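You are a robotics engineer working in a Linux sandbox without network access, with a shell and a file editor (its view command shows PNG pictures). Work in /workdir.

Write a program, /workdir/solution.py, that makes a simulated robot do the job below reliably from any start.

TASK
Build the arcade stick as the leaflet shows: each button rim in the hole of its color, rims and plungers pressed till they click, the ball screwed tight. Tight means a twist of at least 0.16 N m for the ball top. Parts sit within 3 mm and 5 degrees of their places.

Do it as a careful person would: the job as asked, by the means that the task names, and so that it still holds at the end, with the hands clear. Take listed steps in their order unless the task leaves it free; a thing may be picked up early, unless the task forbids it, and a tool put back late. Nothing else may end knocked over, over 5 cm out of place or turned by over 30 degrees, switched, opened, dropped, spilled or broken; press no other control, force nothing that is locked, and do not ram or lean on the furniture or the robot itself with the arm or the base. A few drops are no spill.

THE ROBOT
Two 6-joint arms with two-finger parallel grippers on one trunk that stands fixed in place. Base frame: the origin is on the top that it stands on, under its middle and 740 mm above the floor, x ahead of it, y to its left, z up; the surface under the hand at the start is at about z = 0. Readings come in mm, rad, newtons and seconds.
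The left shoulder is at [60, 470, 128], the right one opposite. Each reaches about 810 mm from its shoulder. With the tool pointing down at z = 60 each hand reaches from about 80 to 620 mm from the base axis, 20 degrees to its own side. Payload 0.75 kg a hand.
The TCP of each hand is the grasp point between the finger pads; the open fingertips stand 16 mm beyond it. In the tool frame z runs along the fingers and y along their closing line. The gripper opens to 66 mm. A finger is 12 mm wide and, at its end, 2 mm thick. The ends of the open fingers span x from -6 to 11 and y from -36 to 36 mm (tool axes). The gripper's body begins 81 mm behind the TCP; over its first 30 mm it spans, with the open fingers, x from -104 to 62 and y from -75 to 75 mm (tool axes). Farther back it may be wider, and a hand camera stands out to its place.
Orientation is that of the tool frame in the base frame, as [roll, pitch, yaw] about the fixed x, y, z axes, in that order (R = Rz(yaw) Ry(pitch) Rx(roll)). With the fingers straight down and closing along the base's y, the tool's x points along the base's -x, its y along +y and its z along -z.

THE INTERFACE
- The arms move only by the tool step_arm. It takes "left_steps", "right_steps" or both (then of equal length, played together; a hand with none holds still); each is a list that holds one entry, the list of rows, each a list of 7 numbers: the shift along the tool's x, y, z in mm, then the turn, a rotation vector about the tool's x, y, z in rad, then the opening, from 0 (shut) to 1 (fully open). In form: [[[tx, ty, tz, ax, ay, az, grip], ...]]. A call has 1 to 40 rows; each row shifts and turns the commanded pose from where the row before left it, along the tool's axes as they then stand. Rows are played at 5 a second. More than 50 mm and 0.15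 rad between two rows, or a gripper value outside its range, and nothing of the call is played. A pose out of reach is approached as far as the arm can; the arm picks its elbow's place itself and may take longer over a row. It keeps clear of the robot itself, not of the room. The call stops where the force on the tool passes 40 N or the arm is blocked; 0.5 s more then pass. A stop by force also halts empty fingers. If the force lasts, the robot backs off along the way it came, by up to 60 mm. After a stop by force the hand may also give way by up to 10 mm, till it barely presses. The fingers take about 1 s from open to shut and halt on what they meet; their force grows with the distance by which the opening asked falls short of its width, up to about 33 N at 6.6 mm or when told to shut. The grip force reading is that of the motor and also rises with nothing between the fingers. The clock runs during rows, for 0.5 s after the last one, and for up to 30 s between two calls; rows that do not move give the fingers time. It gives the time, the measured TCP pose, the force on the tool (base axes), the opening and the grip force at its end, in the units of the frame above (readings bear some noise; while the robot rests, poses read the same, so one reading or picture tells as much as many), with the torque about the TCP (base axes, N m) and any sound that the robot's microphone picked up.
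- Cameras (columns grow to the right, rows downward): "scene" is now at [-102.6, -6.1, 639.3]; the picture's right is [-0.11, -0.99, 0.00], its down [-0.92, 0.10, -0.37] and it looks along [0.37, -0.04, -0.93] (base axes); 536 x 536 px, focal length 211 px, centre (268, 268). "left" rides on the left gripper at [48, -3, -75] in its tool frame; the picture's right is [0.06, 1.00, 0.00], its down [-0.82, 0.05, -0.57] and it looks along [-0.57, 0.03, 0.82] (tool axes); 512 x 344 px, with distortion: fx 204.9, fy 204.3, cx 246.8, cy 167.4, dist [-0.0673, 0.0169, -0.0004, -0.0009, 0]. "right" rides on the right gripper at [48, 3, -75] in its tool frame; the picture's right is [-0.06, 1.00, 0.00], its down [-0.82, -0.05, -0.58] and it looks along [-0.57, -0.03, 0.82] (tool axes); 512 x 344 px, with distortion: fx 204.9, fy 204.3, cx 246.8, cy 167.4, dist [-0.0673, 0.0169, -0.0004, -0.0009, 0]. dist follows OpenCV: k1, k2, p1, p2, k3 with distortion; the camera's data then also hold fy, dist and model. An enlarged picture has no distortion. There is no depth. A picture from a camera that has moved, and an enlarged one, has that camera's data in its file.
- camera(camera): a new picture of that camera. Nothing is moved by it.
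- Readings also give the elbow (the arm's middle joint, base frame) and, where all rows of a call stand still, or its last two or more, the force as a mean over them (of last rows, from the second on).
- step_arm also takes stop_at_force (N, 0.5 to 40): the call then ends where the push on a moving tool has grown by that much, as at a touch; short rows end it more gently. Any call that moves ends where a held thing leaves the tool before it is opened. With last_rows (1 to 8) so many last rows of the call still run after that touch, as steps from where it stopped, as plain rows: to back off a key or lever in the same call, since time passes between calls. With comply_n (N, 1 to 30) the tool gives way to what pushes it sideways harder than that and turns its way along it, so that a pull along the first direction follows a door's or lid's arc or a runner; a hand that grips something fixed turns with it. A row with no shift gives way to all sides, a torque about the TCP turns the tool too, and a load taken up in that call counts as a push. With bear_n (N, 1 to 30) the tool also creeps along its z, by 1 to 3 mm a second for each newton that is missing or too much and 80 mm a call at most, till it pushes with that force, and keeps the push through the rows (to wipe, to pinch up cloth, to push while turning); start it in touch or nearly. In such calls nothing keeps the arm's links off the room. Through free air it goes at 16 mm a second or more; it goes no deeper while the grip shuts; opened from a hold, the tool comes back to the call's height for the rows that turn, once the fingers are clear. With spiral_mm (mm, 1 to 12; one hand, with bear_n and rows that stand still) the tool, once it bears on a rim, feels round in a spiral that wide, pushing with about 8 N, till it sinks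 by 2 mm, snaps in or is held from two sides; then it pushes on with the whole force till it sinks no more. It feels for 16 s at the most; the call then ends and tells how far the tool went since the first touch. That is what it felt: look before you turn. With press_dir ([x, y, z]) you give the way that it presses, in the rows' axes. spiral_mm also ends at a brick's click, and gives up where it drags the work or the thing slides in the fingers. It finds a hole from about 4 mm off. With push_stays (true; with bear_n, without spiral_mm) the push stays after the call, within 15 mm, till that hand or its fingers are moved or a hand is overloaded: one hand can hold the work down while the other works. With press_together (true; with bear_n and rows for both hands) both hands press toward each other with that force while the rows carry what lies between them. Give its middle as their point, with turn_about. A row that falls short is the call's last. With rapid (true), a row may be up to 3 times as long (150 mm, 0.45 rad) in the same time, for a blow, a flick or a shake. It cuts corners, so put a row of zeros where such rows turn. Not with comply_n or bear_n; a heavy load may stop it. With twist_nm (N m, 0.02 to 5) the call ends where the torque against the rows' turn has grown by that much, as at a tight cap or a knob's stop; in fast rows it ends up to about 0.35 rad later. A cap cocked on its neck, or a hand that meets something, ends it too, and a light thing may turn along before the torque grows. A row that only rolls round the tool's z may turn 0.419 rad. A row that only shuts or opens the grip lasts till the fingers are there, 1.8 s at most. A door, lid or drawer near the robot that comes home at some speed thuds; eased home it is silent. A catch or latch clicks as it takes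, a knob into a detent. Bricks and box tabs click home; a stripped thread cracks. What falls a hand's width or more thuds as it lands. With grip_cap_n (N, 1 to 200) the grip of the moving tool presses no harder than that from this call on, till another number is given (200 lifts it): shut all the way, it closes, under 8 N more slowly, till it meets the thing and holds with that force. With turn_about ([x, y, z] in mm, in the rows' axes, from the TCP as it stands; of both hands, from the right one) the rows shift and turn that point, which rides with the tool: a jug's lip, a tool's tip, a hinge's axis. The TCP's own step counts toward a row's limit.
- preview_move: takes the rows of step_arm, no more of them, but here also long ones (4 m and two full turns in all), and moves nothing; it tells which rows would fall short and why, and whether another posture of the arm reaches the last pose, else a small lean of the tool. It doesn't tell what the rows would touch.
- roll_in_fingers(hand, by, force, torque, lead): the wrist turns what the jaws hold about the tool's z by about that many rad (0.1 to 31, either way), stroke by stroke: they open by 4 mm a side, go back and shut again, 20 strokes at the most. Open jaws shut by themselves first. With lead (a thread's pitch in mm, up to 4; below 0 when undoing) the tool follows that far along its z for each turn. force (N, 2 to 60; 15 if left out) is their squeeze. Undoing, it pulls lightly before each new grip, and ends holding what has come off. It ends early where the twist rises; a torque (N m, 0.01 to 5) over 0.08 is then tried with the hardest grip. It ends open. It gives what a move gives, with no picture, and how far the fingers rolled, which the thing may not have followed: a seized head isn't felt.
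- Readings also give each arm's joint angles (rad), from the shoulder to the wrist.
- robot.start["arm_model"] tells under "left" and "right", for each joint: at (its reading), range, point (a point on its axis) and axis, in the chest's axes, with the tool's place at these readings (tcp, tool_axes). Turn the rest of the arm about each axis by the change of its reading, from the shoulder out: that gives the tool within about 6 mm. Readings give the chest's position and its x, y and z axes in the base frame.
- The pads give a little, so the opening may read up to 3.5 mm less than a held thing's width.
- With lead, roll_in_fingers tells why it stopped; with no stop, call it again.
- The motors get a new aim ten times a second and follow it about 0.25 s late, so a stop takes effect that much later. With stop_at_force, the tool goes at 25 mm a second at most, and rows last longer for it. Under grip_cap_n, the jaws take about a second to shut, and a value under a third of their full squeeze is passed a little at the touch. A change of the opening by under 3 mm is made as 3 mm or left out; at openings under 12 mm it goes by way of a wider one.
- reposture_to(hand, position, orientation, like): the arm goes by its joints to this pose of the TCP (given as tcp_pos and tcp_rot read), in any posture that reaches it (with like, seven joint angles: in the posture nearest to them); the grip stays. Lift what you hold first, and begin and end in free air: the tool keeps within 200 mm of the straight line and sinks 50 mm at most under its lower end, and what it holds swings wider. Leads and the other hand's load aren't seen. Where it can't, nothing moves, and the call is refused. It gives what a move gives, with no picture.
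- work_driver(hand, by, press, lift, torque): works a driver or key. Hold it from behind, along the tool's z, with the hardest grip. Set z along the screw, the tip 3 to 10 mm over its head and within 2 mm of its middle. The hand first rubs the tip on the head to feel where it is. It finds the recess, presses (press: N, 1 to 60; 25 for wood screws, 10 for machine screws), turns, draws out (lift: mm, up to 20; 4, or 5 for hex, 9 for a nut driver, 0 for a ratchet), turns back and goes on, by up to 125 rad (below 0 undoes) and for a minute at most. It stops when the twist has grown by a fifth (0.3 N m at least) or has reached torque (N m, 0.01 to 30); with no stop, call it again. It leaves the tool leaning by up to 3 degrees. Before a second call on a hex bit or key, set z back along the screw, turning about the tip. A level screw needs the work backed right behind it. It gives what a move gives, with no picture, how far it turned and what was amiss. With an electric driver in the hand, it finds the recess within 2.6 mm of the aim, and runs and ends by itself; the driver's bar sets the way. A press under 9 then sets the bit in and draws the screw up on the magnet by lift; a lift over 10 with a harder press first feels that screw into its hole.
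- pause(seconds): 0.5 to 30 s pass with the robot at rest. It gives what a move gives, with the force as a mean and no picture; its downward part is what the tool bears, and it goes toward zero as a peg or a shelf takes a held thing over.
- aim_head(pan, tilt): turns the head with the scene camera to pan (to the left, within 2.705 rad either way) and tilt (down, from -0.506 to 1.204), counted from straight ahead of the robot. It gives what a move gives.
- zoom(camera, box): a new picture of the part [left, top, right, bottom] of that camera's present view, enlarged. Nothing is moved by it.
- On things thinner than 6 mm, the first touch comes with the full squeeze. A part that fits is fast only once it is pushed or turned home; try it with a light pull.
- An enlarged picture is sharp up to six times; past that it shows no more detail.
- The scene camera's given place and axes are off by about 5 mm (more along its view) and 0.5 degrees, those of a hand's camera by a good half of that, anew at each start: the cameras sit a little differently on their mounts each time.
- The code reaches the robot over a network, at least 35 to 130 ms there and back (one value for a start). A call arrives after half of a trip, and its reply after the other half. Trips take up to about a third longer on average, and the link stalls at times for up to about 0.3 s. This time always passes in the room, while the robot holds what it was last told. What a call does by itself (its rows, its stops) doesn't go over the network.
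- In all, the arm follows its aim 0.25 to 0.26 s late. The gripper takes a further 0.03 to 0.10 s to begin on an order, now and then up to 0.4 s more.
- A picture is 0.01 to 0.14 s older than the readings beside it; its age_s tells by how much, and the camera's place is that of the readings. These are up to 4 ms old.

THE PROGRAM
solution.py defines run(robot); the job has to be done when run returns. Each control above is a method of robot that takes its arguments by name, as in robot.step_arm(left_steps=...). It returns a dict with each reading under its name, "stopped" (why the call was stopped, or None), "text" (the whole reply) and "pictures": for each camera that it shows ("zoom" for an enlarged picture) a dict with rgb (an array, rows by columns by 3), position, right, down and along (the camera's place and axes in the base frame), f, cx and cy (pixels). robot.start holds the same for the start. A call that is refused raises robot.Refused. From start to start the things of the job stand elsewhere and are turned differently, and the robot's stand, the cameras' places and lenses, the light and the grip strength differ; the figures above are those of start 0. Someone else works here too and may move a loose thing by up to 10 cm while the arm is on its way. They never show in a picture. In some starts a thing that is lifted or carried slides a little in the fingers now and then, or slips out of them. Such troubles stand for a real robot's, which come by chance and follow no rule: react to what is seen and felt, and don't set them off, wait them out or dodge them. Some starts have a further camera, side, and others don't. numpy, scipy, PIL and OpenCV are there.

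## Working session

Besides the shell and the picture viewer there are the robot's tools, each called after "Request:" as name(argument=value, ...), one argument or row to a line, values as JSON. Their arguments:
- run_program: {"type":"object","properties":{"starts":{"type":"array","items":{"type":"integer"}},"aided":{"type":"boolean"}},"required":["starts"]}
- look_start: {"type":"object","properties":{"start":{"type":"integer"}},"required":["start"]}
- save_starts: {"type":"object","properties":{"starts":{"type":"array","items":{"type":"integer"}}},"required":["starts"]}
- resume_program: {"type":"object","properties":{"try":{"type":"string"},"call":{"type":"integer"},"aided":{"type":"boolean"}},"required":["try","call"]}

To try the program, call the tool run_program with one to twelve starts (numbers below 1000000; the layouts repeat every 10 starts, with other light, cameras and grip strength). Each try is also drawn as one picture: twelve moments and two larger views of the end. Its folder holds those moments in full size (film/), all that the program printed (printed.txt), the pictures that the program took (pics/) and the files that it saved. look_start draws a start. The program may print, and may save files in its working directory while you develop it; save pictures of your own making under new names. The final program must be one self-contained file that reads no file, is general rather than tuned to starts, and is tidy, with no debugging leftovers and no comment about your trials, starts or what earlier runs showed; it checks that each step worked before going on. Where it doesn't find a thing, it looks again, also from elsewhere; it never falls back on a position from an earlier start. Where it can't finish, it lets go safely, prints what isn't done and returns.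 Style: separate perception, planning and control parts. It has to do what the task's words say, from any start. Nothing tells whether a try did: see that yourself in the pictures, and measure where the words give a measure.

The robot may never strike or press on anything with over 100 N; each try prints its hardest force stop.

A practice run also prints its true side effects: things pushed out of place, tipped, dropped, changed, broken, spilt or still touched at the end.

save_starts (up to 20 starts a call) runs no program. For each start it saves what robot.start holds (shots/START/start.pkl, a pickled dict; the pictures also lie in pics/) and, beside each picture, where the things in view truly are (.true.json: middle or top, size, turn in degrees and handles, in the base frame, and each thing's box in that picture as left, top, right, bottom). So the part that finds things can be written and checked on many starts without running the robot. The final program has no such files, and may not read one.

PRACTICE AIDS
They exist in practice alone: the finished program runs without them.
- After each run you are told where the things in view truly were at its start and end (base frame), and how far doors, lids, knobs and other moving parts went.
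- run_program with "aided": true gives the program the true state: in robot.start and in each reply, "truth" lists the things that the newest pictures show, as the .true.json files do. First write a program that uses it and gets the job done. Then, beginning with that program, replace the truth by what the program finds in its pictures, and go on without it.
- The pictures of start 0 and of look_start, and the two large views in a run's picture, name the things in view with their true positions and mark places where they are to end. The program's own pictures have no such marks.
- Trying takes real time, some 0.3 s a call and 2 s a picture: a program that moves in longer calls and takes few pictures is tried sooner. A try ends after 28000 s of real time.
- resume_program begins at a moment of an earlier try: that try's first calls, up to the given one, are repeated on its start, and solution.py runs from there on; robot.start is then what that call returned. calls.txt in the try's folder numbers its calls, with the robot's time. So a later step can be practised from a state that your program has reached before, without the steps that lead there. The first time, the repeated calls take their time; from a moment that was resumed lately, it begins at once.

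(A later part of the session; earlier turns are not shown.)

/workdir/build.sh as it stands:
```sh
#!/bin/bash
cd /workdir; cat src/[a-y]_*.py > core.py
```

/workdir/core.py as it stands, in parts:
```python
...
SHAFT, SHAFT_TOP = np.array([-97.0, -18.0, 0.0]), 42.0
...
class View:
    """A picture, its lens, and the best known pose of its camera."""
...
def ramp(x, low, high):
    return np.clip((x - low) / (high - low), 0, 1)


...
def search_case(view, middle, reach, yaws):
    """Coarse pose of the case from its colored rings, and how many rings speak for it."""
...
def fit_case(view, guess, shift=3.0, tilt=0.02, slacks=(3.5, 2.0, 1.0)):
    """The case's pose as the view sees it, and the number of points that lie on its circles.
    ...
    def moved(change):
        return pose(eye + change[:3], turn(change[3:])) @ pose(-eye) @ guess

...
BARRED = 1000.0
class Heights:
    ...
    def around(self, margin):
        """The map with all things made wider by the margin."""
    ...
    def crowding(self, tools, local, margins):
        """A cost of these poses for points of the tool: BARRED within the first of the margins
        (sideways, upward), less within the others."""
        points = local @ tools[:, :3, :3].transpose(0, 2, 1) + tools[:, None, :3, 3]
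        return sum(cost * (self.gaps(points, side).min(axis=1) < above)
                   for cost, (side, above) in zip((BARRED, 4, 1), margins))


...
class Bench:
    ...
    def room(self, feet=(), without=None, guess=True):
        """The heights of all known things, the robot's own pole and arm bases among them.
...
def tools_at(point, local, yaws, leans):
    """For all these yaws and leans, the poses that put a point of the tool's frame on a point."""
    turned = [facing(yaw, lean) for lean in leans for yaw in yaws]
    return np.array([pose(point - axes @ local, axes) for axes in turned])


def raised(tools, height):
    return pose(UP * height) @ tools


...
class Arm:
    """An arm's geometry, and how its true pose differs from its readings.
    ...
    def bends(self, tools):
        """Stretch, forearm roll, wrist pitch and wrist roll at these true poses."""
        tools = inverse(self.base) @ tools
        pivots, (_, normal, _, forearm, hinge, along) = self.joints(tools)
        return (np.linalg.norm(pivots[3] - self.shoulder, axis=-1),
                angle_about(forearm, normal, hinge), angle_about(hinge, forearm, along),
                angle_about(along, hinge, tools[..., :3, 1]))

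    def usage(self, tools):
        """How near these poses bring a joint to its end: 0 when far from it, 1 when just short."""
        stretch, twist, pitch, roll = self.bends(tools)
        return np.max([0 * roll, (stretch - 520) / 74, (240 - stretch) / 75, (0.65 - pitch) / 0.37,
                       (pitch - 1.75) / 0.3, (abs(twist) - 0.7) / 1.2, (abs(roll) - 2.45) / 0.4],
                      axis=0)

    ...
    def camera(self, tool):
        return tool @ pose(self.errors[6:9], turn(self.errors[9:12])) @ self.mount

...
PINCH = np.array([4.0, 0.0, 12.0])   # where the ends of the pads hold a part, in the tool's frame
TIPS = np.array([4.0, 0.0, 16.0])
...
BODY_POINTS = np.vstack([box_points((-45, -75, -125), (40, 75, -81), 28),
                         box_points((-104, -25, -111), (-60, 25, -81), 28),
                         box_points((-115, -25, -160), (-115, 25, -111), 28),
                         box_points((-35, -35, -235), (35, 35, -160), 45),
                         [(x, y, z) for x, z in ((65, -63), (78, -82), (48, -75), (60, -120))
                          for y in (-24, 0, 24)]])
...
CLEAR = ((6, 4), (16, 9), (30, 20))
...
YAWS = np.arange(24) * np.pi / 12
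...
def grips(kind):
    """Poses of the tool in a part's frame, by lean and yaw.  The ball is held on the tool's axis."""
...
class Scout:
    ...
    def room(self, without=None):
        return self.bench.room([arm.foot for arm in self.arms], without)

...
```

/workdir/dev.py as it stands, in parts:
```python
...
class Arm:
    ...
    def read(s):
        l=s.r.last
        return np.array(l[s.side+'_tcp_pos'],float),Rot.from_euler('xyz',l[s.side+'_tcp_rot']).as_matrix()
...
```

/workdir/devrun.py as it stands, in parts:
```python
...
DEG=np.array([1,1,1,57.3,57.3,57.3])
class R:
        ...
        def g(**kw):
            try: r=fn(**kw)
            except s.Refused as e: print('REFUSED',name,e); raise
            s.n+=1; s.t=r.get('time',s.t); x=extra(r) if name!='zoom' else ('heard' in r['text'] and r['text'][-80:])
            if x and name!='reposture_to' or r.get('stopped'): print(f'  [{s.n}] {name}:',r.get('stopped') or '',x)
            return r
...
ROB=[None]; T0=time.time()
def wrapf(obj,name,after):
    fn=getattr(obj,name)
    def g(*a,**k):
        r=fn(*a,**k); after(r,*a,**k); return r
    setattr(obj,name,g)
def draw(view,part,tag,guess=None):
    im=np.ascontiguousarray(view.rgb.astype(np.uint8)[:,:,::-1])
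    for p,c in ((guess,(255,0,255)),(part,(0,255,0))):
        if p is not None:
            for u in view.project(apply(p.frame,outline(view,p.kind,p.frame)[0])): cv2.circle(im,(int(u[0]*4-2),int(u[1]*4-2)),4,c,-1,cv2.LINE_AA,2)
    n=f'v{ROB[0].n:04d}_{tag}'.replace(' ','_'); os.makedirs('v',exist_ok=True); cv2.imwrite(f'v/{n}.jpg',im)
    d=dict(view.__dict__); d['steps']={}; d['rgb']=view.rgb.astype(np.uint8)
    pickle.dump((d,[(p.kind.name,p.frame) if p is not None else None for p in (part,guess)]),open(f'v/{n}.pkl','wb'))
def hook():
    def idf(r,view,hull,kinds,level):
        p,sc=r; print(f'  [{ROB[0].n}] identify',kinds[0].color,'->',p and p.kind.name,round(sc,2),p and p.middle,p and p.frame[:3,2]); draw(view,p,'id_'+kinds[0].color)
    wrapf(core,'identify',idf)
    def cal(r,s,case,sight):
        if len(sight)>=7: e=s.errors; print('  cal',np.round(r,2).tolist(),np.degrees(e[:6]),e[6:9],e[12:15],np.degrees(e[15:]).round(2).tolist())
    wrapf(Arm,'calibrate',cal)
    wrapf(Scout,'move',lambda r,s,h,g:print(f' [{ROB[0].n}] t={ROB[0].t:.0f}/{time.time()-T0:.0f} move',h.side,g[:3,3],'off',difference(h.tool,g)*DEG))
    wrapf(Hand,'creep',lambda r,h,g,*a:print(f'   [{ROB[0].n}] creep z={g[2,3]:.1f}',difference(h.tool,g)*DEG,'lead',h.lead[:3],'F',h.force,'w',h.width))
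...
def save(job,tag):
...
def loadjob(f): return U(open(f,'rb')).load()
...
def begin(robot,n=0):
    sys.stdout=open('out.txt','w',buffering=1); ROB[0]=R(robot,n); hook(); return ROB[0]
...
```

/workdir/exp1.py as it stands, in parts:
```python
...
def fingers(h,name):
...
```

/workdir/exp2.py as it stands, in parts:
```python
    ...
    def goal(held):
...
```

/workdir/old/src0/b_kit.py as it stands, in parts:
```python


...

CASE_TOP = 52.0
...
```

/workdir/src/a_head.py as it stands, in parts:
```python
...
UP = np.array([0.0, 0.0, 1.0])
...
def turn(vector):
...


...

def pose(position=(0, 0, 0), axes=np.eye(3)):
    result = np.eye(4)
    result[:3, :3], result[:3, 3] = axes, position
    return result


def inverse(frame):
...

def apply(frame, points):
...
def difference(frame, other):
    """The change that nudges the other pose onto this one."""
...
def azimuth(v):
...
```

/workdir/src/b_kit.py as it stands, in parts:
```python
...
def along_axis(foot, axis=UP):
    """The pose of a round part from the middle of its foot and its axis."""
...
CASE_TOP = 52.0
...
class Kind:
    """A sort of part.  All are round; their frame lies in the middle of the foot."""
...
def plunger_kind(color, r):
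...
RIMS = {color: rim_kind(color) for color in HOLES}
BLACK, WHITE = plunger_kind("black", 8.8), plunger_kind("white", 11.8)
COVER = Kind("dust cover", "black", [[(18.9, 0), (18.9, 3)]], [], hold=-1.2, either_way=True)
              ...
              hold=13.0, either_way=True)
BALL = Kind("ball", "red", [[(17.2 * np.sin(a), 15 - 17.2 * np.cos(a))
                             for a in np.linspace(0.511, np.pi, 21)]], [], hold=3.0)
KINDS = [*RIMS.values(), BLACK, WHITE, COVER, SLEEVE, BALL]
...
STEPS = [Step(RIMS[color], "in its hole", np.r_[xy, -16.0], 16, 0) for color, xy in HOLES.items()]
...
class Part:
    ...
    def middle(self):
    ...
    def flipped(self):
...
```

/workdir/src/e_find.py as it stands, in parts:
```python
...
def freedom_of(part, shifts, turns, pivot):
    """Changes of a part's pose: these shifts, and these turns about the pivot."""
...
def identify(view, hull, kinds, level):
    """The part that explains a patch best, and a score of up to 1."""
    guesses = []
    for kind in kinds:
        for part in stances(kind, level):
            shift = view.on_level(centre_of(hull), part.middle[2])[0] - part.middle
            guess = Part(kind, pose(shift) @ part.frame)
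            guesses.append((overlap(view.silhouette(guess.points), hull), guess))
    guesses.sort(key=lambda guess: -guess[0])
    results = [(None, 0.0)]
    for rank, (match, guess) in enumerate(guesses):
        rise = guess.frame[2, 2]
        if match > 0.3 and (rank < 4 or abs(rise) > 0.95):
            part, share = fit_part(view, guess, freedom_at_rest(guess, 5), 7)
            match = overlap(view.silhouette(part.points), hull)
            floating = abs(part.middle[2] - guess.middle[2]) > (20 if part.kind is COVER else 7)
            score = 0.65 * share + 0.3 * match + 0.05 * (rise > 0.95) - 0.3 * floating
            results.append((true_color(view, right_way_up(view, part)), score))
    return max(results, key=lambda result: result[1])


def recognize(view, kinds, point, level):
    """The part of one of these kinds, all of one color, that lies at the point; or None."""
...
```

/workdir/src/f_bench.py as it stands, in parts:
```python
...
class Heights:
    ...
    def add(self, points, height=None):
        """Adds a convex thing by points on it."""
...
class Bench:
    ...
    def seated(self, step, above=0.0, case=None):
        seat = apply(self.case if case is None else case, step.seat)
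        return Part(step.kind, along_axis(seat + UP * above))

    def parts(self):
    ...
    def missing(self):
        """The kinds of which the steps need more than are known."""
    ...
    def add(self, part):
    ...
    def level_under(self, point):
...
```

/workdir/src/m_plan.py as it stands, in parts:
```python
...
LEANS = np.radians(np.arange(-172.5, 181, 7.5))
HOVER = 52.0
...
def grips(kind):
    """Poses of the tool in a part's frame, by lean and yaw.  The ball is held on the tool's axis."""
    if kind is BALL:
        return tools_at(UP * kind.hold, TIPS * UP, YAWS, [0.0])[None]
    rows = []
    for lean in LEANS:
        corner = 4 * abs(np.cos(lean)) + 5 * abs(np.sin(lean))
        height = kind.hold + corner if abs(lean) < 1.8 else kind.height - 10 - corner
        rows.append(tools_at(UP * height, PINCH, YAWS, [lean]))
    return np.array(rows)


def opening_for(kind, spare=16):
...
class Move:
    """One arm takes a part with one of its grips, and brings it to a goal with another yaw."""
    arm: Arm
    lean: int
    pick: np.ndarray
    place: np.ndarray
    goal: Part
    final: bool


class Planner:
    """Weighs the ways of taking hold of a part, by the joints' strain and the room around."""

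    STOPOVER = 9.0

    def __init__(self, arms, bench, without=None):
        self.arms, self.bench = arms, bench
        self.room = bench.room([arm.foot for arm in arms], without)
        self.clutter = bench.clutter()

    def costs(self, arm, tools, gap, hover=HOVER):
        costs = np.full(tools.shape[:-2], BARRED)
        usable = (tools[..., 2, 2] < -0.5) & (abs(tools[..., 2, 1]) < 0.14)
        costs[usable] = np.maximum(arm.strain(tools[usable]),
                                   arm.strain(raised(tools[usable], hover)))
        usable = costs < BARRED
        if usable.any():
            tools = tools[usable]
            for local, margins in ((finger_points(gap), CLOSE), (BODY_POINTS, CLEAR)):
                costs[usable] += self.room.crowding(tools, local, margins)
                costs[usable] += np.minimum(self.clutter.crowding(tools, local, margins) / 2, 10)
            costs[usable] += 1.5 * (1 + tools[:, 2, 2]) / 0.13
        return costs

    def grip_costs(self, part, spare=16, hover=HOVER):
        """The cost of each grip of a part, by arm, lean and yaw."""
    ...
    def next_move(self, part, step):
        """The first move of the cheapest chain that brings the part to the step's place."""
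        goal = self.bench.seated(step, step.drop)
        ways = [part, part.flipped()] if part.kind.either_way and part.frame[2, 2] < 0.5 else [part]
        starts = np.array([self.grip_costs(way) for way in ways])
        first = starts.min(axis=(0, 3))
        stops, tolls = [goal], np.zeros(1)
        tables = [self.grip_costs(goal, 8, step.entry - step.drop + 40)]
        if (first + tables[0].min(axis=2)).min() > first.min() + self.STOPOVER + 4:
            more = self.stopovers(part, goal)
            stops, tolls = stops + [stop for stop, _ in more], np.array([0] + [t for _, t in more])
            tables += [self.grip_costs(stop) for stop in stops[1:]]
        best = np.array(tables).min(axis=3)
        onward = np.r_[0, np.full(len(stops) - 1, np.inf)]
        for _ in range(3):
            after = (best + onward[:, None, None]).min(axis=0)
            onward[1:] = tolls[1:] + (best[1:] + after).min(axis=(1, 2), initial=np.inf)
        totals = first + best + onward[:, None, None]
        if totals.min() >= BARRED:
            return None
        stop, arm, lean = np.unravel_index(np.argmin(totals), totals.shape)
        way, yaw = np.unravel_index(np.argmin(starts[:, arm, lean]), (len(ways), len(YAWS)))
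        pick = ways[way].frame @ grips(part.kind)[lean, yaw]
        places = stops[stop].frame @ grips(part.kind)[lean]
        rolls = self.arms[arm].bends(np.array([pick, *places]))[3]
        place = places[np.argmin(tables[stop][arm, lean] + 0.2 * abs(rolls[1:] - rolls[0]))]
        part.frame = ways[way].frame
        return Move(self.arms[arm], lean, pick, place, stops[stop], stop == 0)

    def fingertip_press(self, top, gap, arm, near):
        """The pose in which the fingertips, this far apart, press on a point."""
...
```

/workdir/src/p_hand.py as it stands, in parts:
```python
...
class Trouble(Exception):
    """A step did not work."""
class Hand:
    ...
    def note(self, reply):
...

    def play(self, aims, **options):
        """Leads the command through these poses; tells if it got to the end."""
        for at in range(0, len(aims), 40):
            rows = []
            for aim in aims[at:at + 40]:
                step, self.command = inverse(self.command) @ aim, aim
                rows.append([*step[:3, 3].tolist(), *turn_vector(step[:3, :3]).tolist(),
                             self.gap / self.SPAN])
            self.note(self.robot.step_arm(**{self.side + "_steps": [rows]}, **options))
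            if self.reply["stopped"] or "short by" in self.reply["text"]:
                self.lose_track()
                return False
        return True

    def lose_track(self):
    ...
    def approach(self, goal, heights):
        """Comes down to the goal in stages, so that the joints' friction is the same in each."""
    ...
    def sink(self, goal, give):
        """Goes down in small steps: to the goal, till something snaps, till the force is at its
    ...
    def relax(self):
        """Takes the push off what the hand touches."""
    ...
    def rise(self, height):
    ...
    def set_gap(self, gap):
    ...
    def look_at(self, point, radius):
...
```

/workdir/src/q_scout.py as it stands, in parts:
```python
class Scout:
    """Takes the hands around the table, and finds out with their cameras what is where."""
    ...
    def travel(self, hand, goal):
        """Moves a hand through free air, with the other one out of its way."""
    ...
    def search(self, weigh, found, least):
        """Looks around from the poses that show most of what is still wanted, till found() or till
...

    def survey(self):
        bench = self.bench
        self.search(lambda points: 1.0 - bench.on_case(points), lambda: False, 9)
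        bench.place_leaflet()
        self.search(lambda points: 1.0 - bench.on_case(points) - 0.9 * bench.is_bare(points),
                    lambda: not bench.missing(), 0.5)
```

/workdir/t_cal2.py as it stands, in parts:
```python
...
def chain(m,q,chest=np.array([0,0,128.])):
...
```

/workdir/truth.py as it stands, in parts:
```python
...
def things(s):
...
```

View /workdir/a.png

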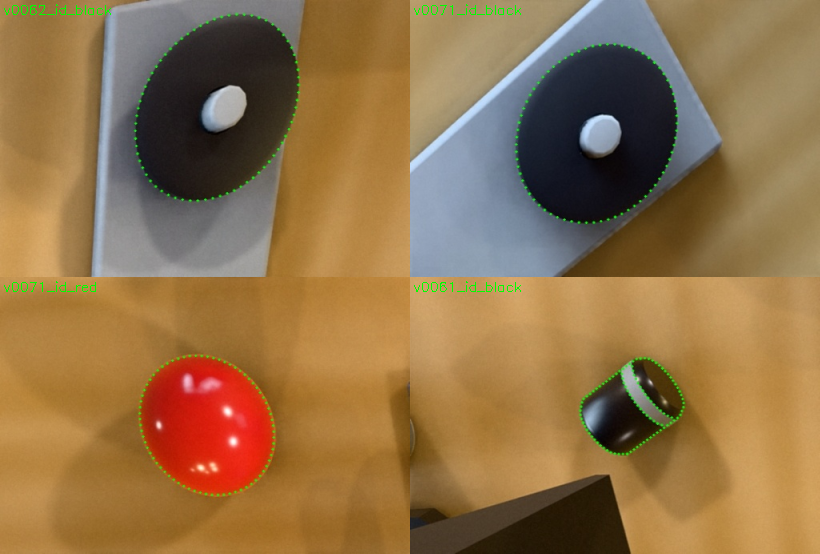

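```bash
cd /workdir && python3 - <<'E'
import re
def sub(f,a,b,n=1):
    s=open(f).read(); assert a in s,(f,a); open(f,'w').write(s.replace(a,b) if n==0 else s.replace(a,b,n))
sub('src/b_kit.py','plunger_kind("white", 11.8)','plunger_kind("white", 11.95)')
sub('src/a_head.py','''def pose(position''','''def turn_onto(axis, other):
    """The smallest turn that lays one unit vector on another."""
    normal = np.cross(axis, other)
    sine = np.linalg.norm(normal)
    return turn(normal * np.arctan2(sine, axis @ other) / max(sine, 1e-12))


def pose(position''')
sub('src/e_find.py','''            floating = abs(part.middle[2] - guess.middle[2]) > (20 if part.kind is COVER else 7)
''','''            floating = not -7 < part.middle[2] - guess.middle[2] < (20 if part.kind is COVER else 7)
''')
sub('src/f_bench.py','''        seat = apply(self.case if case is None else case, step.seat)
        return Part(step.kind, along_axis(seat + UP * above))
''','''        case = self.case if case is None else case
        return Part(step.kind, along_axis(apply(case, step.seat + UP * above), case[:3, 2]))
''')
sub('src/m_plan.py','''    arm: Arm
    lean: int
    pick: np.ndarray
    place: np.ndarray
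    goal: Part
    final: bool
''','''    part: Part
    arm: Arm
    pick: np.ndarray
    place: np.ndarray
    goal: Part
    final: bool
    cost: float
''')
sub('src/m_plan.py','''        part.frame = ways[way].frame
        return Move(self.arms[arm], lean, pick, place, stops[stop], stop == 0)
''','''        part.frame = ways[way].frame
        return Move(part, self.arms[arm], pick, place, stops[stop], stop == 0, totals.min())
''')
sub('src/p_hand.py','''    def play(self, aims''','''    def carrying(self, goal, near):
        """The pose, near the given one, that brings the held part to the goal."""
        axes = turn_onto(near[:3, :3] @ self.held.frame[:3, 2], goal.frame[:3, 2]) @ near[:3, :3]
        return pose(goal.frame[:3, 3] - axes @ self.held.frame[:3, 3], axes)

    def play(self, aims''')
sub('src/q_scout.py','''    def survey(self):''','''    def hunt(self, kind, near):
        """Looks for a part that is not where it was, beginning around that place."""
        def weigh(points):
            return 0.02 + np.exp(-np.sum((points - near)[:, :2] ** 2, axis=1) / 130 ** 2)

        return self.search(weigh, lambda: kind not in self.bench.missing(), 0.05)

    def see_case(self, hand, point):
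        """The case as a hand sees it around a point.  The bench follows where it has moved."""
        bench = self.bench
        case, count = fit_case(hand.look_at(point, 60), bench.case, slacks=(4.5, 3, 2, 1))
        if count < 50:
            raise Trouble("the case is not where it was")
        bench.case = pose([*case[:2, 3], CASE_TOP], turn(UP * azimuth(case[:3, 0])))
        return case

    def survey(self):''')
E
cat > src/r_job.py <<'E'


class Job:
    """Works through the steps of the leaflet."""

    def __init__(self, robot):
        self.robot = robot
        self.scout = Scout(robot)
        self.last_seen = np.array([250.0, 0.0, 0.0])

    @property
    def bench(self):
        return self.scout.bench

    def planner(self, without=None):
        return Planner(self.scout.arms, self.bench, without)

    def choose(self, step):
        """The best first move among the parts that would do for a step."""
        if step.kind in self.bench.missing() and not self.scout.hunt(step.kind, self.last_seen):
            raise Trouble(f"no {step.kind.name} was found")
        moves = [self.planner(part).next_move(part, step)
                 for part in self.bench.loose if part.kind is step.kind]
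        if not any(moves):
            raise Trouble(f"no hand can bring the {step.kind.name} to its place")
        return min(filter(None, moves), key=lambda move: move.cost)

    def pick(self, hand, move):
        """Looks at a part from close by, and takes it; False if it lies otherwise than planned."""
        part, kind = move.part, move.part.kind
        hand.gap = min(opening_for(kind), hand.SPAN)
        self.scout.travel(hand, raised(move.pick, HOVER))
        hand.approach(move.pick, [HOVER - 12])
        view = hand.look_at(part.middle, kind.radius + 18)
        seen = recognize(view, [kind], part.middle, self.bench.level_under(part.middle))
        self.bench.loose.remove(part)
        self.last_seen = part.middle
        if seen is None:
            raise Trouble(f"the {kind.name} is not where it was")
        if kind.either_way and seen.frame[:3, 2] @ part.frame[:3, 2] < 0:
            seen = seen.flipped()
        if (np.linalg.norm(seen.middle - part.middle) > 12
                or seen.frame[:3, 2] @ part.frame[:3, 2] < 0.95):
            self.bench.add(seen)
            return False
        spin = turn_onto(part.frame[:3, 2], seen.frame[:3, 2])
        grip = pose(seen.middle - spin @ part.middle, spin) @ move.pick
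        hand.approach(grip, (26, 14, 6, 0))
        hand.set_gap(0)
        if abs(hand.width - 2 * kind.radius + 2) > 3.5:
            raise Trouble(f"the fingers missed the {kind.name}")
        frame = inverse(hand.tool) @ seen.frame
        hand.held = Part(kind, along_axis(frame[:3, 3] * [1, 0, 1], frame[:3, 2] * [1, 0, 1]))
        hand.rise(HOVER)
        return True

    def see_held(self, hand):
        """Measures how the part sits in the fingers."""
        kind, tool, load = hand.held.kind, hand.tool, hand.load
        if hand.width < 2 * kind.radius - 7:
            raise Trouble(f"the {kind.name} slipped out")
        view = hand.look_at(load.middle, kind.radius + 9)
        x, y, z = tool[:3, :3].T
        freedom = freedom_of(load, [2 * x, 0.8 * y, 1.5 * z], [0.05 * y] * (kind is not BALL),
                             apply(tool, PINCH))
        part, share = fit_part(view, load, freedom, 4)
        hand.held = Part(kind, inverse(tool) @ part.frame)
        return share

    def line_up(self, hand, step, near):
        """Brings the held part down to just over its place; gives the pose that would seat it."""
        for heights in ((16, 8), (4, 1.5)):
            self.see_held(hand)
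            case = self.scout.see_case(hand, self.bench.seated(step, step.entry).frame[:3, 3])
            entry = hand.carrying(self.bench.seated(step, step.entry, case), near)
            hand.approach(entry, heights)
        return raised(entry, -step.entry)

    def insert(self, hand, step, move):
        """Leads the held part into its place, as far as it goes without force."""
        self.scout.travel(hand, raised(move.place, step.entry - step.drop + 42))
        for _ in range(3):
            hand.approach(move.place, [step.entry - step.drop + 28])
            seat = self.line_up(hand, step, move.place)
            if hand.sink(raised(seat, step.drop), 6) + step.drop < min(step.entry - 5, step.drop + 9):
                return seat
            hand.relax()
            hand.rise(step.entry + 42 - hand.tool[2, 3] + seat[2, 3])
        raise Trouble(f"the {step.kind.name} does not go into its place")

    def release(self, hand, spare):
        part = hand.load
        hand.relax()
        hand.set_gap(opening_for(part.kind, spare))
        hand.held = None
        self.last_seen = part.middle
        hand.rise(HOVER)
        return part

    def set_down(self, hand, move):
        self.scout.travel(hand, raised(move.place, HOVER))
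        self.see_held(hand)
        tool = hand.carrying(move.goal, move.place)
        hand.approach(tool, (36, 20, 10, 5))
        hand.sink(raised(tool, -8), 3)
        self.bench.add(self.release(hand, 16))

    def press(self, hand, step, gap):
        """Presses with the fingertips on a part that sits in its place, till it clicks."""
        hand.set_gap(gap)
        top = self.bench.seated(step, step.kind.height).frame[:3, 3]
        tool = self.planner().fingertip_press(top, gap, hand.arm, hand.tool)
        if tool is None:
            raise Trouble(f"the fingertips do not reach the {step.kind.name}")
        self.scout.travel(hand, raised(tool, 38))
        hand.approach(tool, [26])
        case = self.scout.see_case(hand, top)
        tool = pose(self.bench.seated(step, step.kind.height, case).frame[:3, 3] - top) @ tool
        hand.approach(tool, (15, 8, 4))
        hand.sink(raised(tool, -8), 40)
        hand.relax()
        hand.rise(40)

    def screw(self, hand):
        for _ in range(4):
            hand.note(self.robot.roll_in_fingers(hand=hand.side, by=31, lead=1.0, torque=0.2))
            hand.lose_track()

    def fit(self, hand, step, move):
        snaps = hand.snaps
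        seat = self.insert(hand, step, move)
        if step.kind in RIMS.values():
            if hand.snaps == snaps:
                hand.sink(raised(seat, -8), 40)
            self.release(hand, 8)
            if hand.snaps == snaps:
                self.press(hand, step, 2 * step.kind.radius - 6)
        elif step.kind.band:
            self.release(hand, 8)
            self.press(hand, step, 0)
        else:
            self.release(hand, 12)
            return
        if hand.snaps == snaps:
            raise Trouble(f"the {step.kind.name} did not click")

    def do(self, step):
        for _ in range(6):
            move = self.choose(step)
            hand = self.scout.hands[self.scout.arms.index(move.arm)]
            if self.pick(hand, move):
                if move.final:
                    self.fit(hand, step, move)
                    self.bench.done.append(step)
                    return
                self.set_down(hand, move)
        raise Trouble("too many tries")
E
./build.sh
python3 - <<'E'
s=open('/workdir/devrun.py').read()
s=s.replace('''    wrapf(Scout,'move',''','''    fp=core.fit_part
    def fit_part(view,part,freedom,reach):
        r=fp(view,part,freedom,reach); who=sys._getframe(1).f_code.co_name
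        if who!='identify':
            T=view.camera; print(f'  [{ROB[0].n}] {who} fit',part.kind.name,round(r[1],2),'moved',difference(r[0].frame,part.frame)*DEG,'mid',r[0].middle); draw(view,r[0],who,part)
        return r
    core.fit_part=fit_part
    def fc(r,view,guess,*a,**k):
        if len(a)==0: print(f'  [{ROB[0].n}] case',r[1],'moved',difference(r[0],guess)*DEG)
    wrapf(core,'fit_case',fc)
    def ch(m,s,step): print(f'== [{ROB[0].n}] t={ROB[0].t:.0f}/{time.time()-T0:.0f}',step,'from',m.part.middle,m.part.frame[:3,2],'arm',s.scout.arms.index(m.arm),'final' if m.final else f'via {m.goal.middle} {m.goal.frame[:3,2]}','cost',round(m.cost,1),'pick z',m.pick[:3,2].round(2).tolist(),'place z',m.place[:3,2].round(2).tolist())
    wrapf(Job,'choose',ch)
    wrapf(Job,'see_held',lambda r,s,h:print('   held',h.held.frame[:3,3],(h.held.frame[:3,2]*57.3),'w',h.width))
    wrapf(Hand,'set_gap',lambda r,h,g:print(f'   [{ROB[0].n}] gap',round(g,1),'->',h.width))
    wrapf(Hand,'sink',lambda r,h,g,give:print(f'   [{ROB[0].n}] sink rest',round(r,1)))
    wrapf(Scout,'move',''')
open('/workdir/devrun.py','w').write(s)
E
cat > t_plan.py <<'E'
from devrun import *
for st,n in ((0,122),(1,142),(3,122),(6,127)):
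    s=loadjob(f'runs/014_start{st}/st/{n}.pkl'); b=s.bench
    print('START',st)
    for step in STEPS:
        t=time.time(); chain=[]
        for k in range(5):
            moves=[Planner(s.arms,b,p).next_move(p,step) for p in b.loose if p.kind is step.kind]
            if not any(moves): chain.append('NONE'); break
            m=min(filter(None,moves),key=lambda m:m.cost); b.loose.remove(m.part)
            chain.append(f"{m.part.middle[:2].round()} arm{s.arms.index(m.arm)} c{m.cost:.1f} tilt {np.degrees(np.arccos(-m.pick[2,2])):.0f}/{np.degrees(np.arccos(-m.place[2,2])):.0f}")
            if m.final: break
            b.add(m.goal)
        b.done.append(step); print(' ',step,chain,round(time.time()-t,1))
E
python3 t_plan.py
```

```text
START 0
  teal rim in its hole ['[393. 266.] arm0 c6.6 tilt 38/38'] 0.1
  pink rim in its hole ['[408. -48.] arm1 c0.8 tilt 15/15'] 0.1
  green rim in its hole ['[307. 260.] arm0 c4.0 tilt 30/30'] 0.1
  yellow rim in its hole ['[  2. 283.] arm0 c2.3 tilt 23/23'] 0.1
  red rim in its hole ['[244. 262.] arm0 c0.7 tilt 8/8'] 0.1
  purple rim in its hole ['[ 63. 164.] arm0 c3.5 tilt 23/23'] 0.1
  orange rim in its hole ['[483. 221.] arm0 c3.8 tilt 23/23'] 0.1
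  blue rim in its hole ['[319. 138.] arm0 c1.6 tilt 8/8'] 0.1
  black plunger in the teal rim ['[ 472. -405.] arm1 c8.0 tilt 32/60'] 3.0
  black plunger in the pink rim ['[ 163. -343.] arm1 c21.7 tilt 21/23', '[ 270. -411.] arm1 c8.4 tilt 30/60'] 3.1
  white plunger in the green rim ['[ 252. -324.] arm1 c0.0 tilt 0/0'] 0.3
  white plunger in the yellow rim ['[  53. -243.] arm1 c0.0 tilt 0/0'] 0.2
  white plunger in the red rim ['[ 429. -453.] arm1 c0.0 tilt 0/0'] 0.2
  white plunger in the purple rim ['[ 396. -180.] arm1 c0.2 tilt 8/8'] 0.1
  white plunger in the orange rim ['[   3. -128.] arm1 c1.8 tilt 15/15'] 0.1
  white plunger in the blue rim ['[  91. -345.] arm1 c9.8 tilt 38/38'] 0.0
  dust cover on the shaft ['[ 365. -266.] arm1 c0.9 tilt 8/8'] 0.1
  sleeve on the shaft ['[ 300. -455.] arm1 c1.6 tilt 8/8'] 0.1
  ball on the shaft ['[ 362. -485.] arm1 c1.0 tilt 0/0'] 0.0
START 1
  teal rim in its hole ['[269. 256.] arm0 c0.9 tilt 15/15'] 0.1
  pink rim in its hole ['[147. 360.] arm0 c4.1 tilt 30/30'] 0.0
  green rim in its hole ['[308. 350.] arm0 c0.0 tilt 0/0'] 0.1
  yellow rim in its hole ['[298. 410.] arm0 c0.0 tilt 0/0'] 0.1
  red rim in its hole ['[ 21. 304.] arm0 c2.8 tilt 23/23'] 0.0
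  purple rim in its hole ['[112. 262.] arm0 c0.0 tilt 0/0'] 0.1
  orange rim in its hole ['[230. 341.] arm0 c0.0 tilt 0/0'] 0.1
  blue rim in its hole ['[189. 245.] arm0 c0.0 tilt 0/0'] 0.1
  black plunger in the teal rim ['[ 446. -323.] arm1 c8.8 tilt 32/60'] 0.1
  black plunger in the pink rim ['[ 179. -144.] arm1 c10.4 tilt 39/52'] 0.0
  white plunger in the green rim ['[ 259. -381.] arm1 c0.0 tilt 0/0'] 0.3
  white plunger in the yellow rim ['[ 284. -291.] arm1 c0.2 tilt 8/8'] 0.3
  white plunger in the red rim ['[ 439. -368.] arm1 c1.0 tilt 15/15'] 0.2
  white plunger in the purple rim ['[ 253. -430.] arm1 c0.8 tilt 15/15'] 0.2
  white plunger in the orange rim ['[ 456. -190.] arm1 c2.8 tilt 23/23'] 0.1
  white plunger in the blue rim ['[ 573. -203.] arm1 c4.1 tilt 30/30'] 0.0
  dust cover on the shaft ['[ 374. -153.] arm1 c4.8 tilt 23/23'] 0.0
  sleeve on the shaft ['[ 114. -138.] arm0 c4.7 tilt 15/15'] 0.1
  ball on the shaft ['NONE'] 0.2
START 3
  teal rim in its hole ['[336.  61.] arm1 c2.0 tilt 15/15'] 0.1
  pink rim in its hole ['[421. 221.] arm0 c3.1 tilt 23/23'] 0.0
  green rim in its hole ['[197. 248.] arm0 c3.3 tilt 23/23'] 0.0
  yellow rim in its hole ['[272. 247.] arm0 c1.5 tilt 15/15'] 0.1
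  red rim in its hole ['[333. 138.] arm0 c0.4 tilt 8/8'] 0.1
  purple rim in its hole ['[271. 328.] arm0 c3.6 tilt 23/23'] 0.0
  orange rim in its hole ['[302. 431.] arm0 c1.9 tilt 15/15'] 0.1
  blue rim in its hole ['[121. 196.] arm0 c2.8 tilt 23/23'] 0.1
  black plunger in the teal rim ['[ 310. -499.] arm1 c18.3 tilt 2/0', '[ 270. -411.] arm1 c7.9 tilt 30/60'] 9.4
  black plunger in the pink rim ['[358. -22.] arm1 c19.4 tilt 1/0', '[ 350. -149.] arm1 c8.6 tilt 30/60'] 3.2
  white plunger in the green rim ['[ 247. -282.] arm1 c0.0 tilt 0/0'] 0.3
  white plunger in the yellow rim ['[ 316. -257.] arm1 c0.0 tilt 0/0'] 0.3
  white plunger in the red rim ['[ 444. -392.] arm1 c0.0 tilt 0/0'] 0.2
  white plunger in the purple rim ['[329. -73.] arm1 c0.0 tilt 0/0'] 0.2
  white plunger in the orange rim ['[ 212. -332.] arm1 c0.2 tilt 8/8'] 0.1
  white plunger in the blue rim ['[ 118. -286.] arm1 c2.2 tilt 8/8'] 0.1
  dust cover on the shaft ['[ 379. -287.] arm1 c1.3 tilt 15/15'] 0.1
  sleeve on the shaft ['[ 412. -432.] arm1 c21.5 tilt 7/8', '[ 270. -374.] arm1 c10.0 tilt 38/52'] 3.1
  ball on the shaft ['NONE'] 0.0
START 6
  teal rim in its hole ['[179. 329.] arm0 c1.4 tilt 15/15'] 0.0
  pink rim in its hole ['[307. 275.] arm0 c0.7 tilt 8/8'] 0.0
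  green rim in its hole ['[428. 144.] arm0 c2.0 tilt 15/15'] 0.0
  yellow rim in its hole ['[253. 162.] arm0 c1.0 tilt 15/15'] 0.0
  red rim in its hole ['[466. 270.] arm0 c0.6 tilt 8/8'] 0.0
  purple rim in its hole ['[158. 240.] arm0 c3.5 tilt 23/23'] 0.0
  orange rim in its hole ['[483. 387.] arm0 c2.2 tilt 23/23'] 0.0
  blue rim in its hole ['[244. 300.] arm0 c1.8 tilt 15/15'] 0.0
  black plunger in the teal rim ['[  53. -325.] arm1 c23.5 tilt 36/52'] 3.0
  black plunger in the pink rim ['[ 201. -330.] arm1 c22.2 tilt 6/8', '[ 182. -152.] arm0 c11.1 tilt 30/60'] 3.0
  white plunger in the green rim ['[144.  64.] arm0 c2.1 tilt 15/15'] 0.3
  white plunger in the yellow rim ['[ 215. -252.] arm1 c2.1 tilt 23/23'] 0.2
  white plunger in the red rim ['[ 272. -171.] arm1 c1.0 tilt 15/15'] 0.2
  white plunger in the purple rim ['[ 134. -114.] arm1 c1.4 tilt 15/15'] 0.1
  white plunger in the orange rim ['[ 577. -368.] arm1 c0.8 tilt 15/15'] 0.1
  white plunger in the blue rim ['[ 504. -369.] arm1 c0.2 tilt 8/8'] 0.0
  dust cover on the shaft ['[ 414. -246.] arm1 c0.7 tilt 8/8'] 0.0
  sleeve on the shaft ['[ 290. -402.] arm1 c1.3 tilt 8/8'] 0.1
  ball on the shaft ['[ 400. -144.] arm1 c0.5 tilt 0/0'] 0.0
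```

```bash
cd /workdir && cat > t_ball.py <<'E'
from devrun import *
from truth import things
for st,n in ((1,142),(3,122)):
    s=loadjob(f'runs/014_start{st}/st/{n}.pkl'); b=s.bench; step=STEPS[-1]
    p=[p for p in b.loose if p.kind is BALL][0]; pl=Planner(s.arms,b,p); g=b.seated(step,8)
    print(st,p.middle,g.middle,b.leaflet[:3,3])
    for nm,q in (('pick',p),('place',g)):
        T=(q.frame@grips(BALL))[0]
        for a in s.arms: print(nm,'usage',a.usage(T).min().round(2),a.usage(raised(T,52)).min().round(2),np.round(a.bends(T[0]),2),'crowd',pl.room.crowding(T,BODY_POINTS,CLEAR).astype(int))
for st in range(10):
    c=[t for t in things(st) if t['name'].startswith('arcade')][0]
    start=pickle.load(open(f'shots/{st}/start.pkl','rb'))
    case,_=search_case(View(start['pictures']['scene']),(270,0),220,np.radians(np.arange(0,360,2)))
    sh=apply(case,SHAFT+UP*39); out=[]
    for side in ('left','right'):
        a=Arm(start,side); T=tools_at(sh+UP*3,TIPS*UP,YAWS,[0.0]); k=np.argmin(a.usage(T)); out.append((a.usage(T).min().round(2),a.usage(raised(T,43)).min().round(2),np.round(a.bends(T[k]),2).tolist()))
    print(st,sh,out)
print(start['arm_model']['left'])
E
python3 t_ball.py
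```

```text
1 [ 117.1 -276.3   18.8] [327.2 101.4 107.1] [446.  56.   0.]
pick usage 3.16 3.27 [754.   -0.    1.7  -1.5] crowd [   5    5    1    1    5    1    5    1    1    5    5    1    5    5    5 1005 1005 1005 1005 1005    5    5    5    1]
pick usage 0.23 0.0 [222.6  -0.    0.8   1.3] crowd [   5    5    1    1    5    1    5    1    1    5    5    1    5    5    5 1005 1005 1005 1005 1005    5    5    5    1]
place usage -0.0 -0.0 [497.6  -0.    1.3  -0.9] crowd [0 0 0 0 0 0 0 0 0 0 0 0 0 0 0 0 0 0 0 0 0 0 0 0]
place usage 1.84 2.06 [656.1  -0.    1.9   1.1] crowd [0 0 0 0 0 0 0 0 0 0 0 0 0 0 0 0 0 0 0 0 0 0 0 0]
3 [ 206.6 -469.4   14.2] [152.   40.6 107.1] [440. -34.   0.]
pick usage 5.92 6.0 [957.9  -0.    1.7  -1.4] crowd [1005 1005 1005 1005 1005 1005 1005 1005 1005 1005 1005 1005 1005 1005 1005 1005 1005 1005 1005 1005 1005 1005 1005 1005]
pick usage 0.79 0.38 [181.    0.    0.8  -0. ] crowd [1005 1005 1005 1005 1005 1005 1005 1005 1005 1005 1005 1005 1005 1005 1005 1005 1005 1005 1005 1005 1005 1005 1005 1005]
place usage -0.0 -0.0 [477.6  -0.    1.3  -1.4] crowd [   5    1    5    1    1    5    5    1    5    5    5 1005 1005 1005 1005 1005    5    5    5    1    1    5    1    1]
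place usage 0.33 0.6 [544.6  -0.    1.4   1.4] crowd [   5    1    5    1    1    5    5    1    5    5    5 1005 1005 1005 1005 1005    5    5    5    1    1    5    1    1]
0 [178.6  32.3  91. ] [(np.float64(-0.0), np.float64(-0.0), [488.59, -0.0, 1.31, -1.31]), (np.float64(0.37), np.float64(0.58), [547.24, 0.0, 1.46, 1.34])]
1 [327.2 101.4  91. ] [(np.float64(-0.0), np.float64(-0.0), [490.23, 0.0, 1.32, -0.94]), (np.float64(1.84), np.float64(2.02), [656.24, -0.0, 1.85, 1.13])]
2 [269.4 101.6  91. ] [(np.float64(-0.0), np.float64(-0.0), [461.1, 0.0, 1.26, -1.05]), (np.float64(1.56), np.float64(1.74), [635.29, -0.0, 1.86, 1.22])]
3 [152.   40.6  91. ] [(np.float64(-0.0), np.float64(-0.0), [475.17, 0.0, 1.29, -1.36]), (np.float64(0.4), np.float64(0.61), [549.8, -0.0, 1.47, -2.01])]
4 [234.  47.  91.] [(np.float64(-0.0), np.float64(-0.0), [492.04, 0.0, 1.32, -1.18]), (np.float64(0.74), np.float64(0.95), [574.99, -0.0, 1.57, 1.25])]
5 [315.4  87.6  91. ] [(np.float64(-0.0), np.float64(-0.0), [494.3, 0.0, 1.32, -0.98]), (np.float64(1.62), np.float64(1.8), [639.65, -0.0, 1.86, -2.26])]
6 [246.4  -8.6  91. ] [(np.float64(0.34), np.float64(0.55), [544.86, 0.0, 1.45, -1.2]), (np.float64(0.13), np.float64(0.35), [529.81, 0.0, 1.41, 1.19])]
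7 [264.2  94.4  91. ] [(np.float64(-0.0), np.float64(-0.0), [464.77, -0.0, 1.27, -1.07]), (np.float64(1.44), np.float64(1.63), [626.9, 0.0, 1.86, 1.22])]
8 [ 326.6 -101.6   91. ] [(np.float64(1.84), np.float64(2.02), [656.33, 0.0, 1.85, -1.13]), (np.float64(0.0), np.float64(0.0), [489.68, 0.0, 1.31, 0.94])]
9 [270.8 106.   91. ] [(np.float64(-0.0), np.float64(-0.0), [458.15, 0.0, 1.26, -1.05]), (np.float64(1.62), np.float64(1.8), [639.86, 0.0, 1.86, -2.18])]
{'at': [0.8519, -0.07453, 0.0, 1.40639, 0.00035, 1.82125, 0.8519], 'range': [[-3.05433, 3.05433], [-1.81514, 1.22173], [0.0, 0.0], [0.03491, 3.10669], [-3.05433, 3.05433], [-1.8326, 2.19911], [-3.05433, 3.05433]], 'point': [[60.0, 470.0, -48.0], [60.0, 470.0, 0.0], [60.0, 470.0, 0.0], [84.4, 442.1, 303.6], [212.4, 295.9, 351.0], [276.3, 222.8, 374.6], [275.5, 223.7, 269.9]], 'axis': [[0.0, 0.0, -1.0], [0.7526, 0.6585, 0.0], [0.0, 0.0, 0.0], [0.7526, 0.6585, 0.0], [-0.6398, 0.7312, -0.2367], [0.7526, 0.6585, -0.0003], [0.0078, -0.0084, 0.9999]], 'slides': [False, False, False, False, False, False, False], 'tcp': [274.9, 224.5, 174.9], 'tool_axes': [[-1.0, -0.0006, 0.007], [-0.0006, 1.0, 0.0084], [-0.007, 0.0084, -0.9999]]}
```

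```bash
cd /workdir && cat > ed.py <<'E'
def sub(f,a,b,n=1):
    f='/workdir/src/'+f if '/' not in f else f
    s=open(f).read(); assert a in s,(f,a); assert n==0 or s.count(a)==1,(f,a,s.count(a)); open(f,'w').write(s.replace(a,b))
def between(f,a,b,new):
    f='/workdir/src/'+f if '/' not in f else f
    s=open(f).read(); i=s.index(a); j=len(s) if b is None else s.index(b,i+1); open(f,'w').write(s[:i]+new+s[j:])
E
python3 - <<'E'
from ed import *
sub('m_plan.py','''    """Poses of the tool in a part's frame, by lean and yaw.  The ball is held on the tool's axis."""
    if kind is BALL:
        return tools_at(UP * kind.hold, TIPS * UP, YAWS, [0.0])[None]
    rows = []
''','''    """Poses of the tool in a part's frame, by lean and yaw.

    An upright hand holds the ball on the wrist's axis, so that it can turn it."""
    if kind is BALL:
        return np.array([tools_at(UP * BALL_CENTRE, [3, 0, 9] if lean else [0, 0, 7], YAWS, [lean])
                         for lean in LEANS])
    rows = []
''')
sub('m_plan.py','''        tables = [self.grip_costs(goal, 8, step.entry - step.drop + 40)]
''','''        tables = [self.grip_costs(goal, 8, step.entry - step.drop + 40)]
        if part.kind is BALL:
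            tables[0][:, LEANS != 0] = BARRED
''')
sub('m_plan.py','''            costs[usable] += 1.5 * (1 + tools[:, 2, 2]) / 0.13
''','''            costs[usable] += 11.5 * (1 + tools[:, 2, 2]) + 12 * ramp(-tools[:, 2, 0], 0.55, 0.87)
''')
sub('m_plan.py','''    """Weighs the ways of taking hold of a part, by the joints' strain and the room around."""''','''    """Weighs the ways of taking hold of a part: by the joints' strain, the room around, the lean
    of the hand, and how low that brings its camera."""''')
sub('b_kit.py','''BALL = Kind("ball", "red", [[(17.2 * np.sin(a), 15 - 17.2 * np.cos(a))
                             for a in np.linspace(0.511, np.pi, 21)]], [], hold=3.0)''','''BALL_CENTRE = 15.1
BALL = Kind("ball", "red", [[(17.3 * np.sin(a), BALL_CENTRE - 17.3 * np.cos(a))
                             for a in np.linspace(0.51, np.pi, 21)]], [], hold=6.0)''')
s=open('t_plan.py').read().replace("np.degrees(np.arccos(-m.pick[2,2]))","np.degrees(np.arcsin(-m.pick[2,0]))").replace("np.degrees(np.arccos(-m.place[2,2]))","np.degrees(np.arcsin(-m.place[2,0]))")
open('t_plan.py','w').write(s)
E
./build.sh; python3 t_plan.py | grep -v "white\|rim in its"
```

```text
START 0
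  black plunger in the teal rim ['[ 472. -405.] arm1 c12.4 tilt 39/-53'] 3.0
  black plunger in the pink rim ['[ 163. -343.] arm1 c24.8 tilt -21/-22', '[350.  51.] arm0 c10.6 tilt 30/-60'] 2.9
  dust cover on the shaft ['[ 365. -266.] arm1 c0.9 tilt 7/7'] 0.1
  sleeve on the shaft ['[ 300. -455.] arm1 c1.6 tilt 7/7'] 0.1
  ball on the shaft ['[ 362. -485.] arm1 c1.1 tilt -0/-0'] 0.1
START 1
  black plunger in the teal rim ['[ 446. -323.] arm1 c10.6 tilt 32/-60'] 0.1
  black plunger in the pink rim ['[ 179. -144.] arm1 c12.7 tilt 31/-60'] 0.0
  dust cover on the shaft ['[ 374. -153.] arm1 c4.8 tilt -22/-22'] 0.0
  sleeve on the shaft ['[ 114. -138.] arm0 c4.7 tilt 15/15'] 0.0
  ball on the shaft ['[ 117. -276.] arm1 c16.2 tilt -7/-7', '[110. 120.] arm0 c1.0 tilt -0/-0'] 1.4
START 3
  black plunger in the teal rim ['[ 310. -499.] arm1 c21.7 tilt 2/0', '[ 270. -411.] arm1 c11.2 tilt 38/-53'] 8.7
  black plunger in the pink rim ['[358. -22.] arm1 c22.6 tilt 1/0', '[ 270. -411.] arm1 c10.1 tilt 38/-53'] 3.0
  dust cover on the shaft ['[ 379. -287.] arm1 c1.3 tilt -15/-15'] 0.1
  sleeve on the shaft ['[ 412. -432.] arm1 c25.5 tilt -7/-8', '[ 260. -350.] arm1 c13.9 tilt 38/-53'] 6.1
  ball on the shaft ['[ 207. -469.] arm1 c16.3 tilt -22/-22', '[ 190. -280.] arm1 c2.0 tilt -0/-0'] 1.5
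START 6
  black plunger in the teal rim ['[ 201. -330.] arm1 c23.9 tilt -6/-8', '[ 182. -152.] arm0 c12.7 tilt 30/-60'] 9.3
  black plunger in the pink rim ['[  53. -325.] arm1 c32.5 tilt -36/53'] 3.2
  dust cover on the shaft ['[ 414. -246.] arm1 c0.7 tilt -7/-7'] 0.1
  sleeve on the shaft ['[ 290. -402.] arm1 c1.3 tilt -7/-7'] 0.1
  ball on the shaft ['[ 400. -144.] arm1 c0.5 tilt -0/-0'] 0.1
```

```bash
cd /workdir && cat > solution.py <<'E'
import sys; sys.path.insert(0,'/workdir')
from devrun import *
STATE='runs/014_start0/st/122.pkl'; WHICH=[0,1,2,8,10]
def run(robot):
    r=begin(robot,int(STATE.split('/')[-1][:-4]))
    try:
        o=loadjob('/workdir/'+STATE)
        if isinstance(o,Scout): job=Job(r); job.scout=o
        else: job=o
        for k in WHICH:
            job.do(STEPS[k]); save(job,str(STEPS[k]))
    except Exception: traceback.print_exc(file=sys.stdout)
E
```

```text
(no output)
```

Request:
resume_program(
  try="014_start0",
  call=122,
)

```text
start 0: the program ran to its end; ended at 184 s after 0 calls; force stops 0; side effects: none; picture: runs/015_start0/film.png
truly, at the start (base frame, mm): arcade stick case middle [208.0, -60.0, 47.0], turned -89.0 degrees; dust cover middle [370.0, -267.0, 15.0], turned -86.0 degrees; shaft sleeve middle [303.0, -456.0, 14.0], turned -64.0 degrees; red button rim middle [253.0, 264.0, 12.0], turned -81.0 degrees; yellow button rim middle [11.0, 285.0, 12.0], turned 122.0 degrees; green button rim middle [316.0, 261.0, 12.0], turned -148.0 degrees; blue button rim middle [327.0, 137.0, 12.0], turned -165.0 degrees; orange button rim middle [491.0, 220.0, 12.0], turned 63.0 degrees; purple button rim middle [70.0, 165.0, 12.0], turned -130.0 degrees; pink button rim middle [414.0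, -49.0, 12.0], turned 152.0 degrees; teal button rim middle [401.0, 266.0, 12.0], turned 40.0 degrees; white plunger middle [55.0, -240.0, 11.0], turned -169.0 degrees; white plunger middle [402.0, -175.0, 11.0], turned -86.0 degrees; white plunger middle [6.0, -124.0, 11.0], turned -115.0 degrees; white plunger middle [257.0, -325.0, 11.0], turned 109.0 degrees; white plunger middle [433.0, -456.0, 11.0], turned 101.0 degrees
truly, at the end (base frame, mm): arcade stick case middle [208.0, -60.0, 47.0], turned -89.0 degrees; dust cover middle [370.0, -267.0, 15.0], turned -86.0 degrees; shaft sleeve middle [303.0, -456.0, 14.0], turned -64.0 degrees; red button rim middle [253.0, 264.0, 12.0], turned -81.0 degrees; yellow button rim middle [11.0, 285.0, 12.0], turned 122.0 degrees; green button rim middle [316.0, 261.0, 12.0], turned -148.0 degrees; blue button rim middle [327.0, 137.0, 12.0], turned -165.0 degrees; orange button rim middle [491.0, 220.0, 12.0], turned 63.0 degrees; purple button rim middle [70.0, 165.0, 12.0], turned -130.0 degrees; pink button rim middle [414.0, -49.0, 12.0], turned 152.0 degrees; teal button rim middle [401.0, 266.0, 12.0], turned 40.0 degrees; white plunger middle [55.0, -240.0, 11.0], turned -169.0 degrees; white plunger middle [402.0, -175.0, 11.0], turned -86.0 degrees; white plunger middle [6.0, -124.0, 11.0], turned -115.0 degrees; white plunger middle [257.0, -325.0, 11.0], turned 109.0 degrees; white plunger middle [92.0, -344.0, 11.0], turned 153.0 degrees
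```

```bash
cd /workdir && cat runs/015_start0/out.txt
```

```text
Traceback (most recent call last):
  File "solution.py", line 8, in run
    if isinstance(o,Scout): job=Job(r); job.scout=o
                                ~~~^^^
  File "/workdir/core.py", line 1490, in __init__
    self.scout = Scout(robot)
                 ~~~~~^^^^^^^
  File "/workdir/core.py", line 1372, in __init__
    self.hands = [Hand(robot, side) for side in ("left", "right")]
                  ~~~~^^^^^^^^^^^^^
  File "/workdir/core.py", line 1246, in __init__
    self.arm = Arm(robot.start, side)
               ~~~^^^^^^^^^^^^^^^^^^^
  File "/workdir/core.py", line 924, in __init__
    self.mount = inverse(read_tool(start, side)) @ View(start["pictures"][side]).camera
                                                        ~~~~~~~~~~~~~~~~~^^^^^^
KeyError: 'left'
```

```bash
cd /workdir && sed -i 's/job=Job(r); job.scout=o/job=Job.__new__(Job); job.robot=r; job.scout=o; job.last_seen=np.zeros(3)/' solution.py
```

```text
(no output)
```

Request:
resume_program(
  try="014_start0",
  call=122,
)

```text
start 0: the program ran to its end; ended at 381 s after 205 calls; force stops 1, the hardest at 40 N; side effects: none; picture: runs/016_start0/film.png
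truly, at the start (base frame, mm): arcade stick case middle [208.0, -60.0, 47.0], turned -89.0 degrees; dust cover middle [370.0, -267.0, 15.0], turned -86.0 degrees; shaft sleeve middle [303.0, -456.0, 14.0], turned -64.0 degrees; red button rim middle [253.0, 264.0, 12.0], turned -81.0 degrees; yellow button rim middle [11.0, 285.0, 12.0], turned 122.0 degrees; green button rim middle [316.0, 261.0, 12.0], turned -148.0 degrees; blue button rim middle [327.0, 137.0, 12.0], turned -165.0 degrees; orange button rim middle [491.0, 220.0, 12.0], turned 63.0 degrees; purple button rim middle [70.0, 165.0, 12.0], turned -130.0 degrees; pink button rim middle [414.0, -49.0, 12.0], turned 152.0 degrees; teal button rim middle [401.0, 266.0, 12.0], turned 40.0 degrees; white plunger middle [55.0, -240.0, 11.0], turned -169.0 degrees; white plunger middle [402.0, -175.0, 11.0], turned -86.0 degrees; white plunger middle [6.0, -124.0, 11.0], turned -115.0 degrees; white plunger middle [257.0, -325.0, 11.0], turned 109.0 degrees; white plunger middle [433.0, -456.0, 11.0], turned 101.0 degrees
truly, at the end (base frame, mm): arcade stick case middle [208.0, -60.0, 47.0], turned -89.0 degrees; dust cover middle [370.0, -267.0, 15.0], turned -86.0 degrees; shaft sleeve middle [303.0, -456.0, 14.0], turned -64.0 degrees; red button rim middle [253.0, 264.0, 12.0], turned -81.0 degrees; yellow button rim middle [11.0, 285.0, 12.0], turned 122.0 degrees; green button rim middle [216.0, -143.0, 49.0], turned 109.0 degrees; orange button rim middle [491.0, 220.0, 12.0], turned 63.0 degrees; purple button rim middle [70.0, 165.0, 12.0], turned -130.0 degrees; pink button rim middle [270.0, -130.0, 48.0], turned 108.0 degrees; teal button rim middle [271.0, -174.0, 48.0], turned 97.0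 degrees; white plunger middle [55.0, -240.0, 11.0], turned -169.0 degrees; white plunger middle [402.0, -175.0, 11.0], turned -86.0 degrees; white plunger middle [6.0, -124.0, 11.0], turned -115.0 degrees; white plunger middle [257.0, -325.0, 11.0], turned 109.0 degrees; white plunger middle [433.0, -456.0, 11.0], turned 101.0 degrees; white plunger middle [92.0, -344.0, 11.0], turned 153.0 degrees
```

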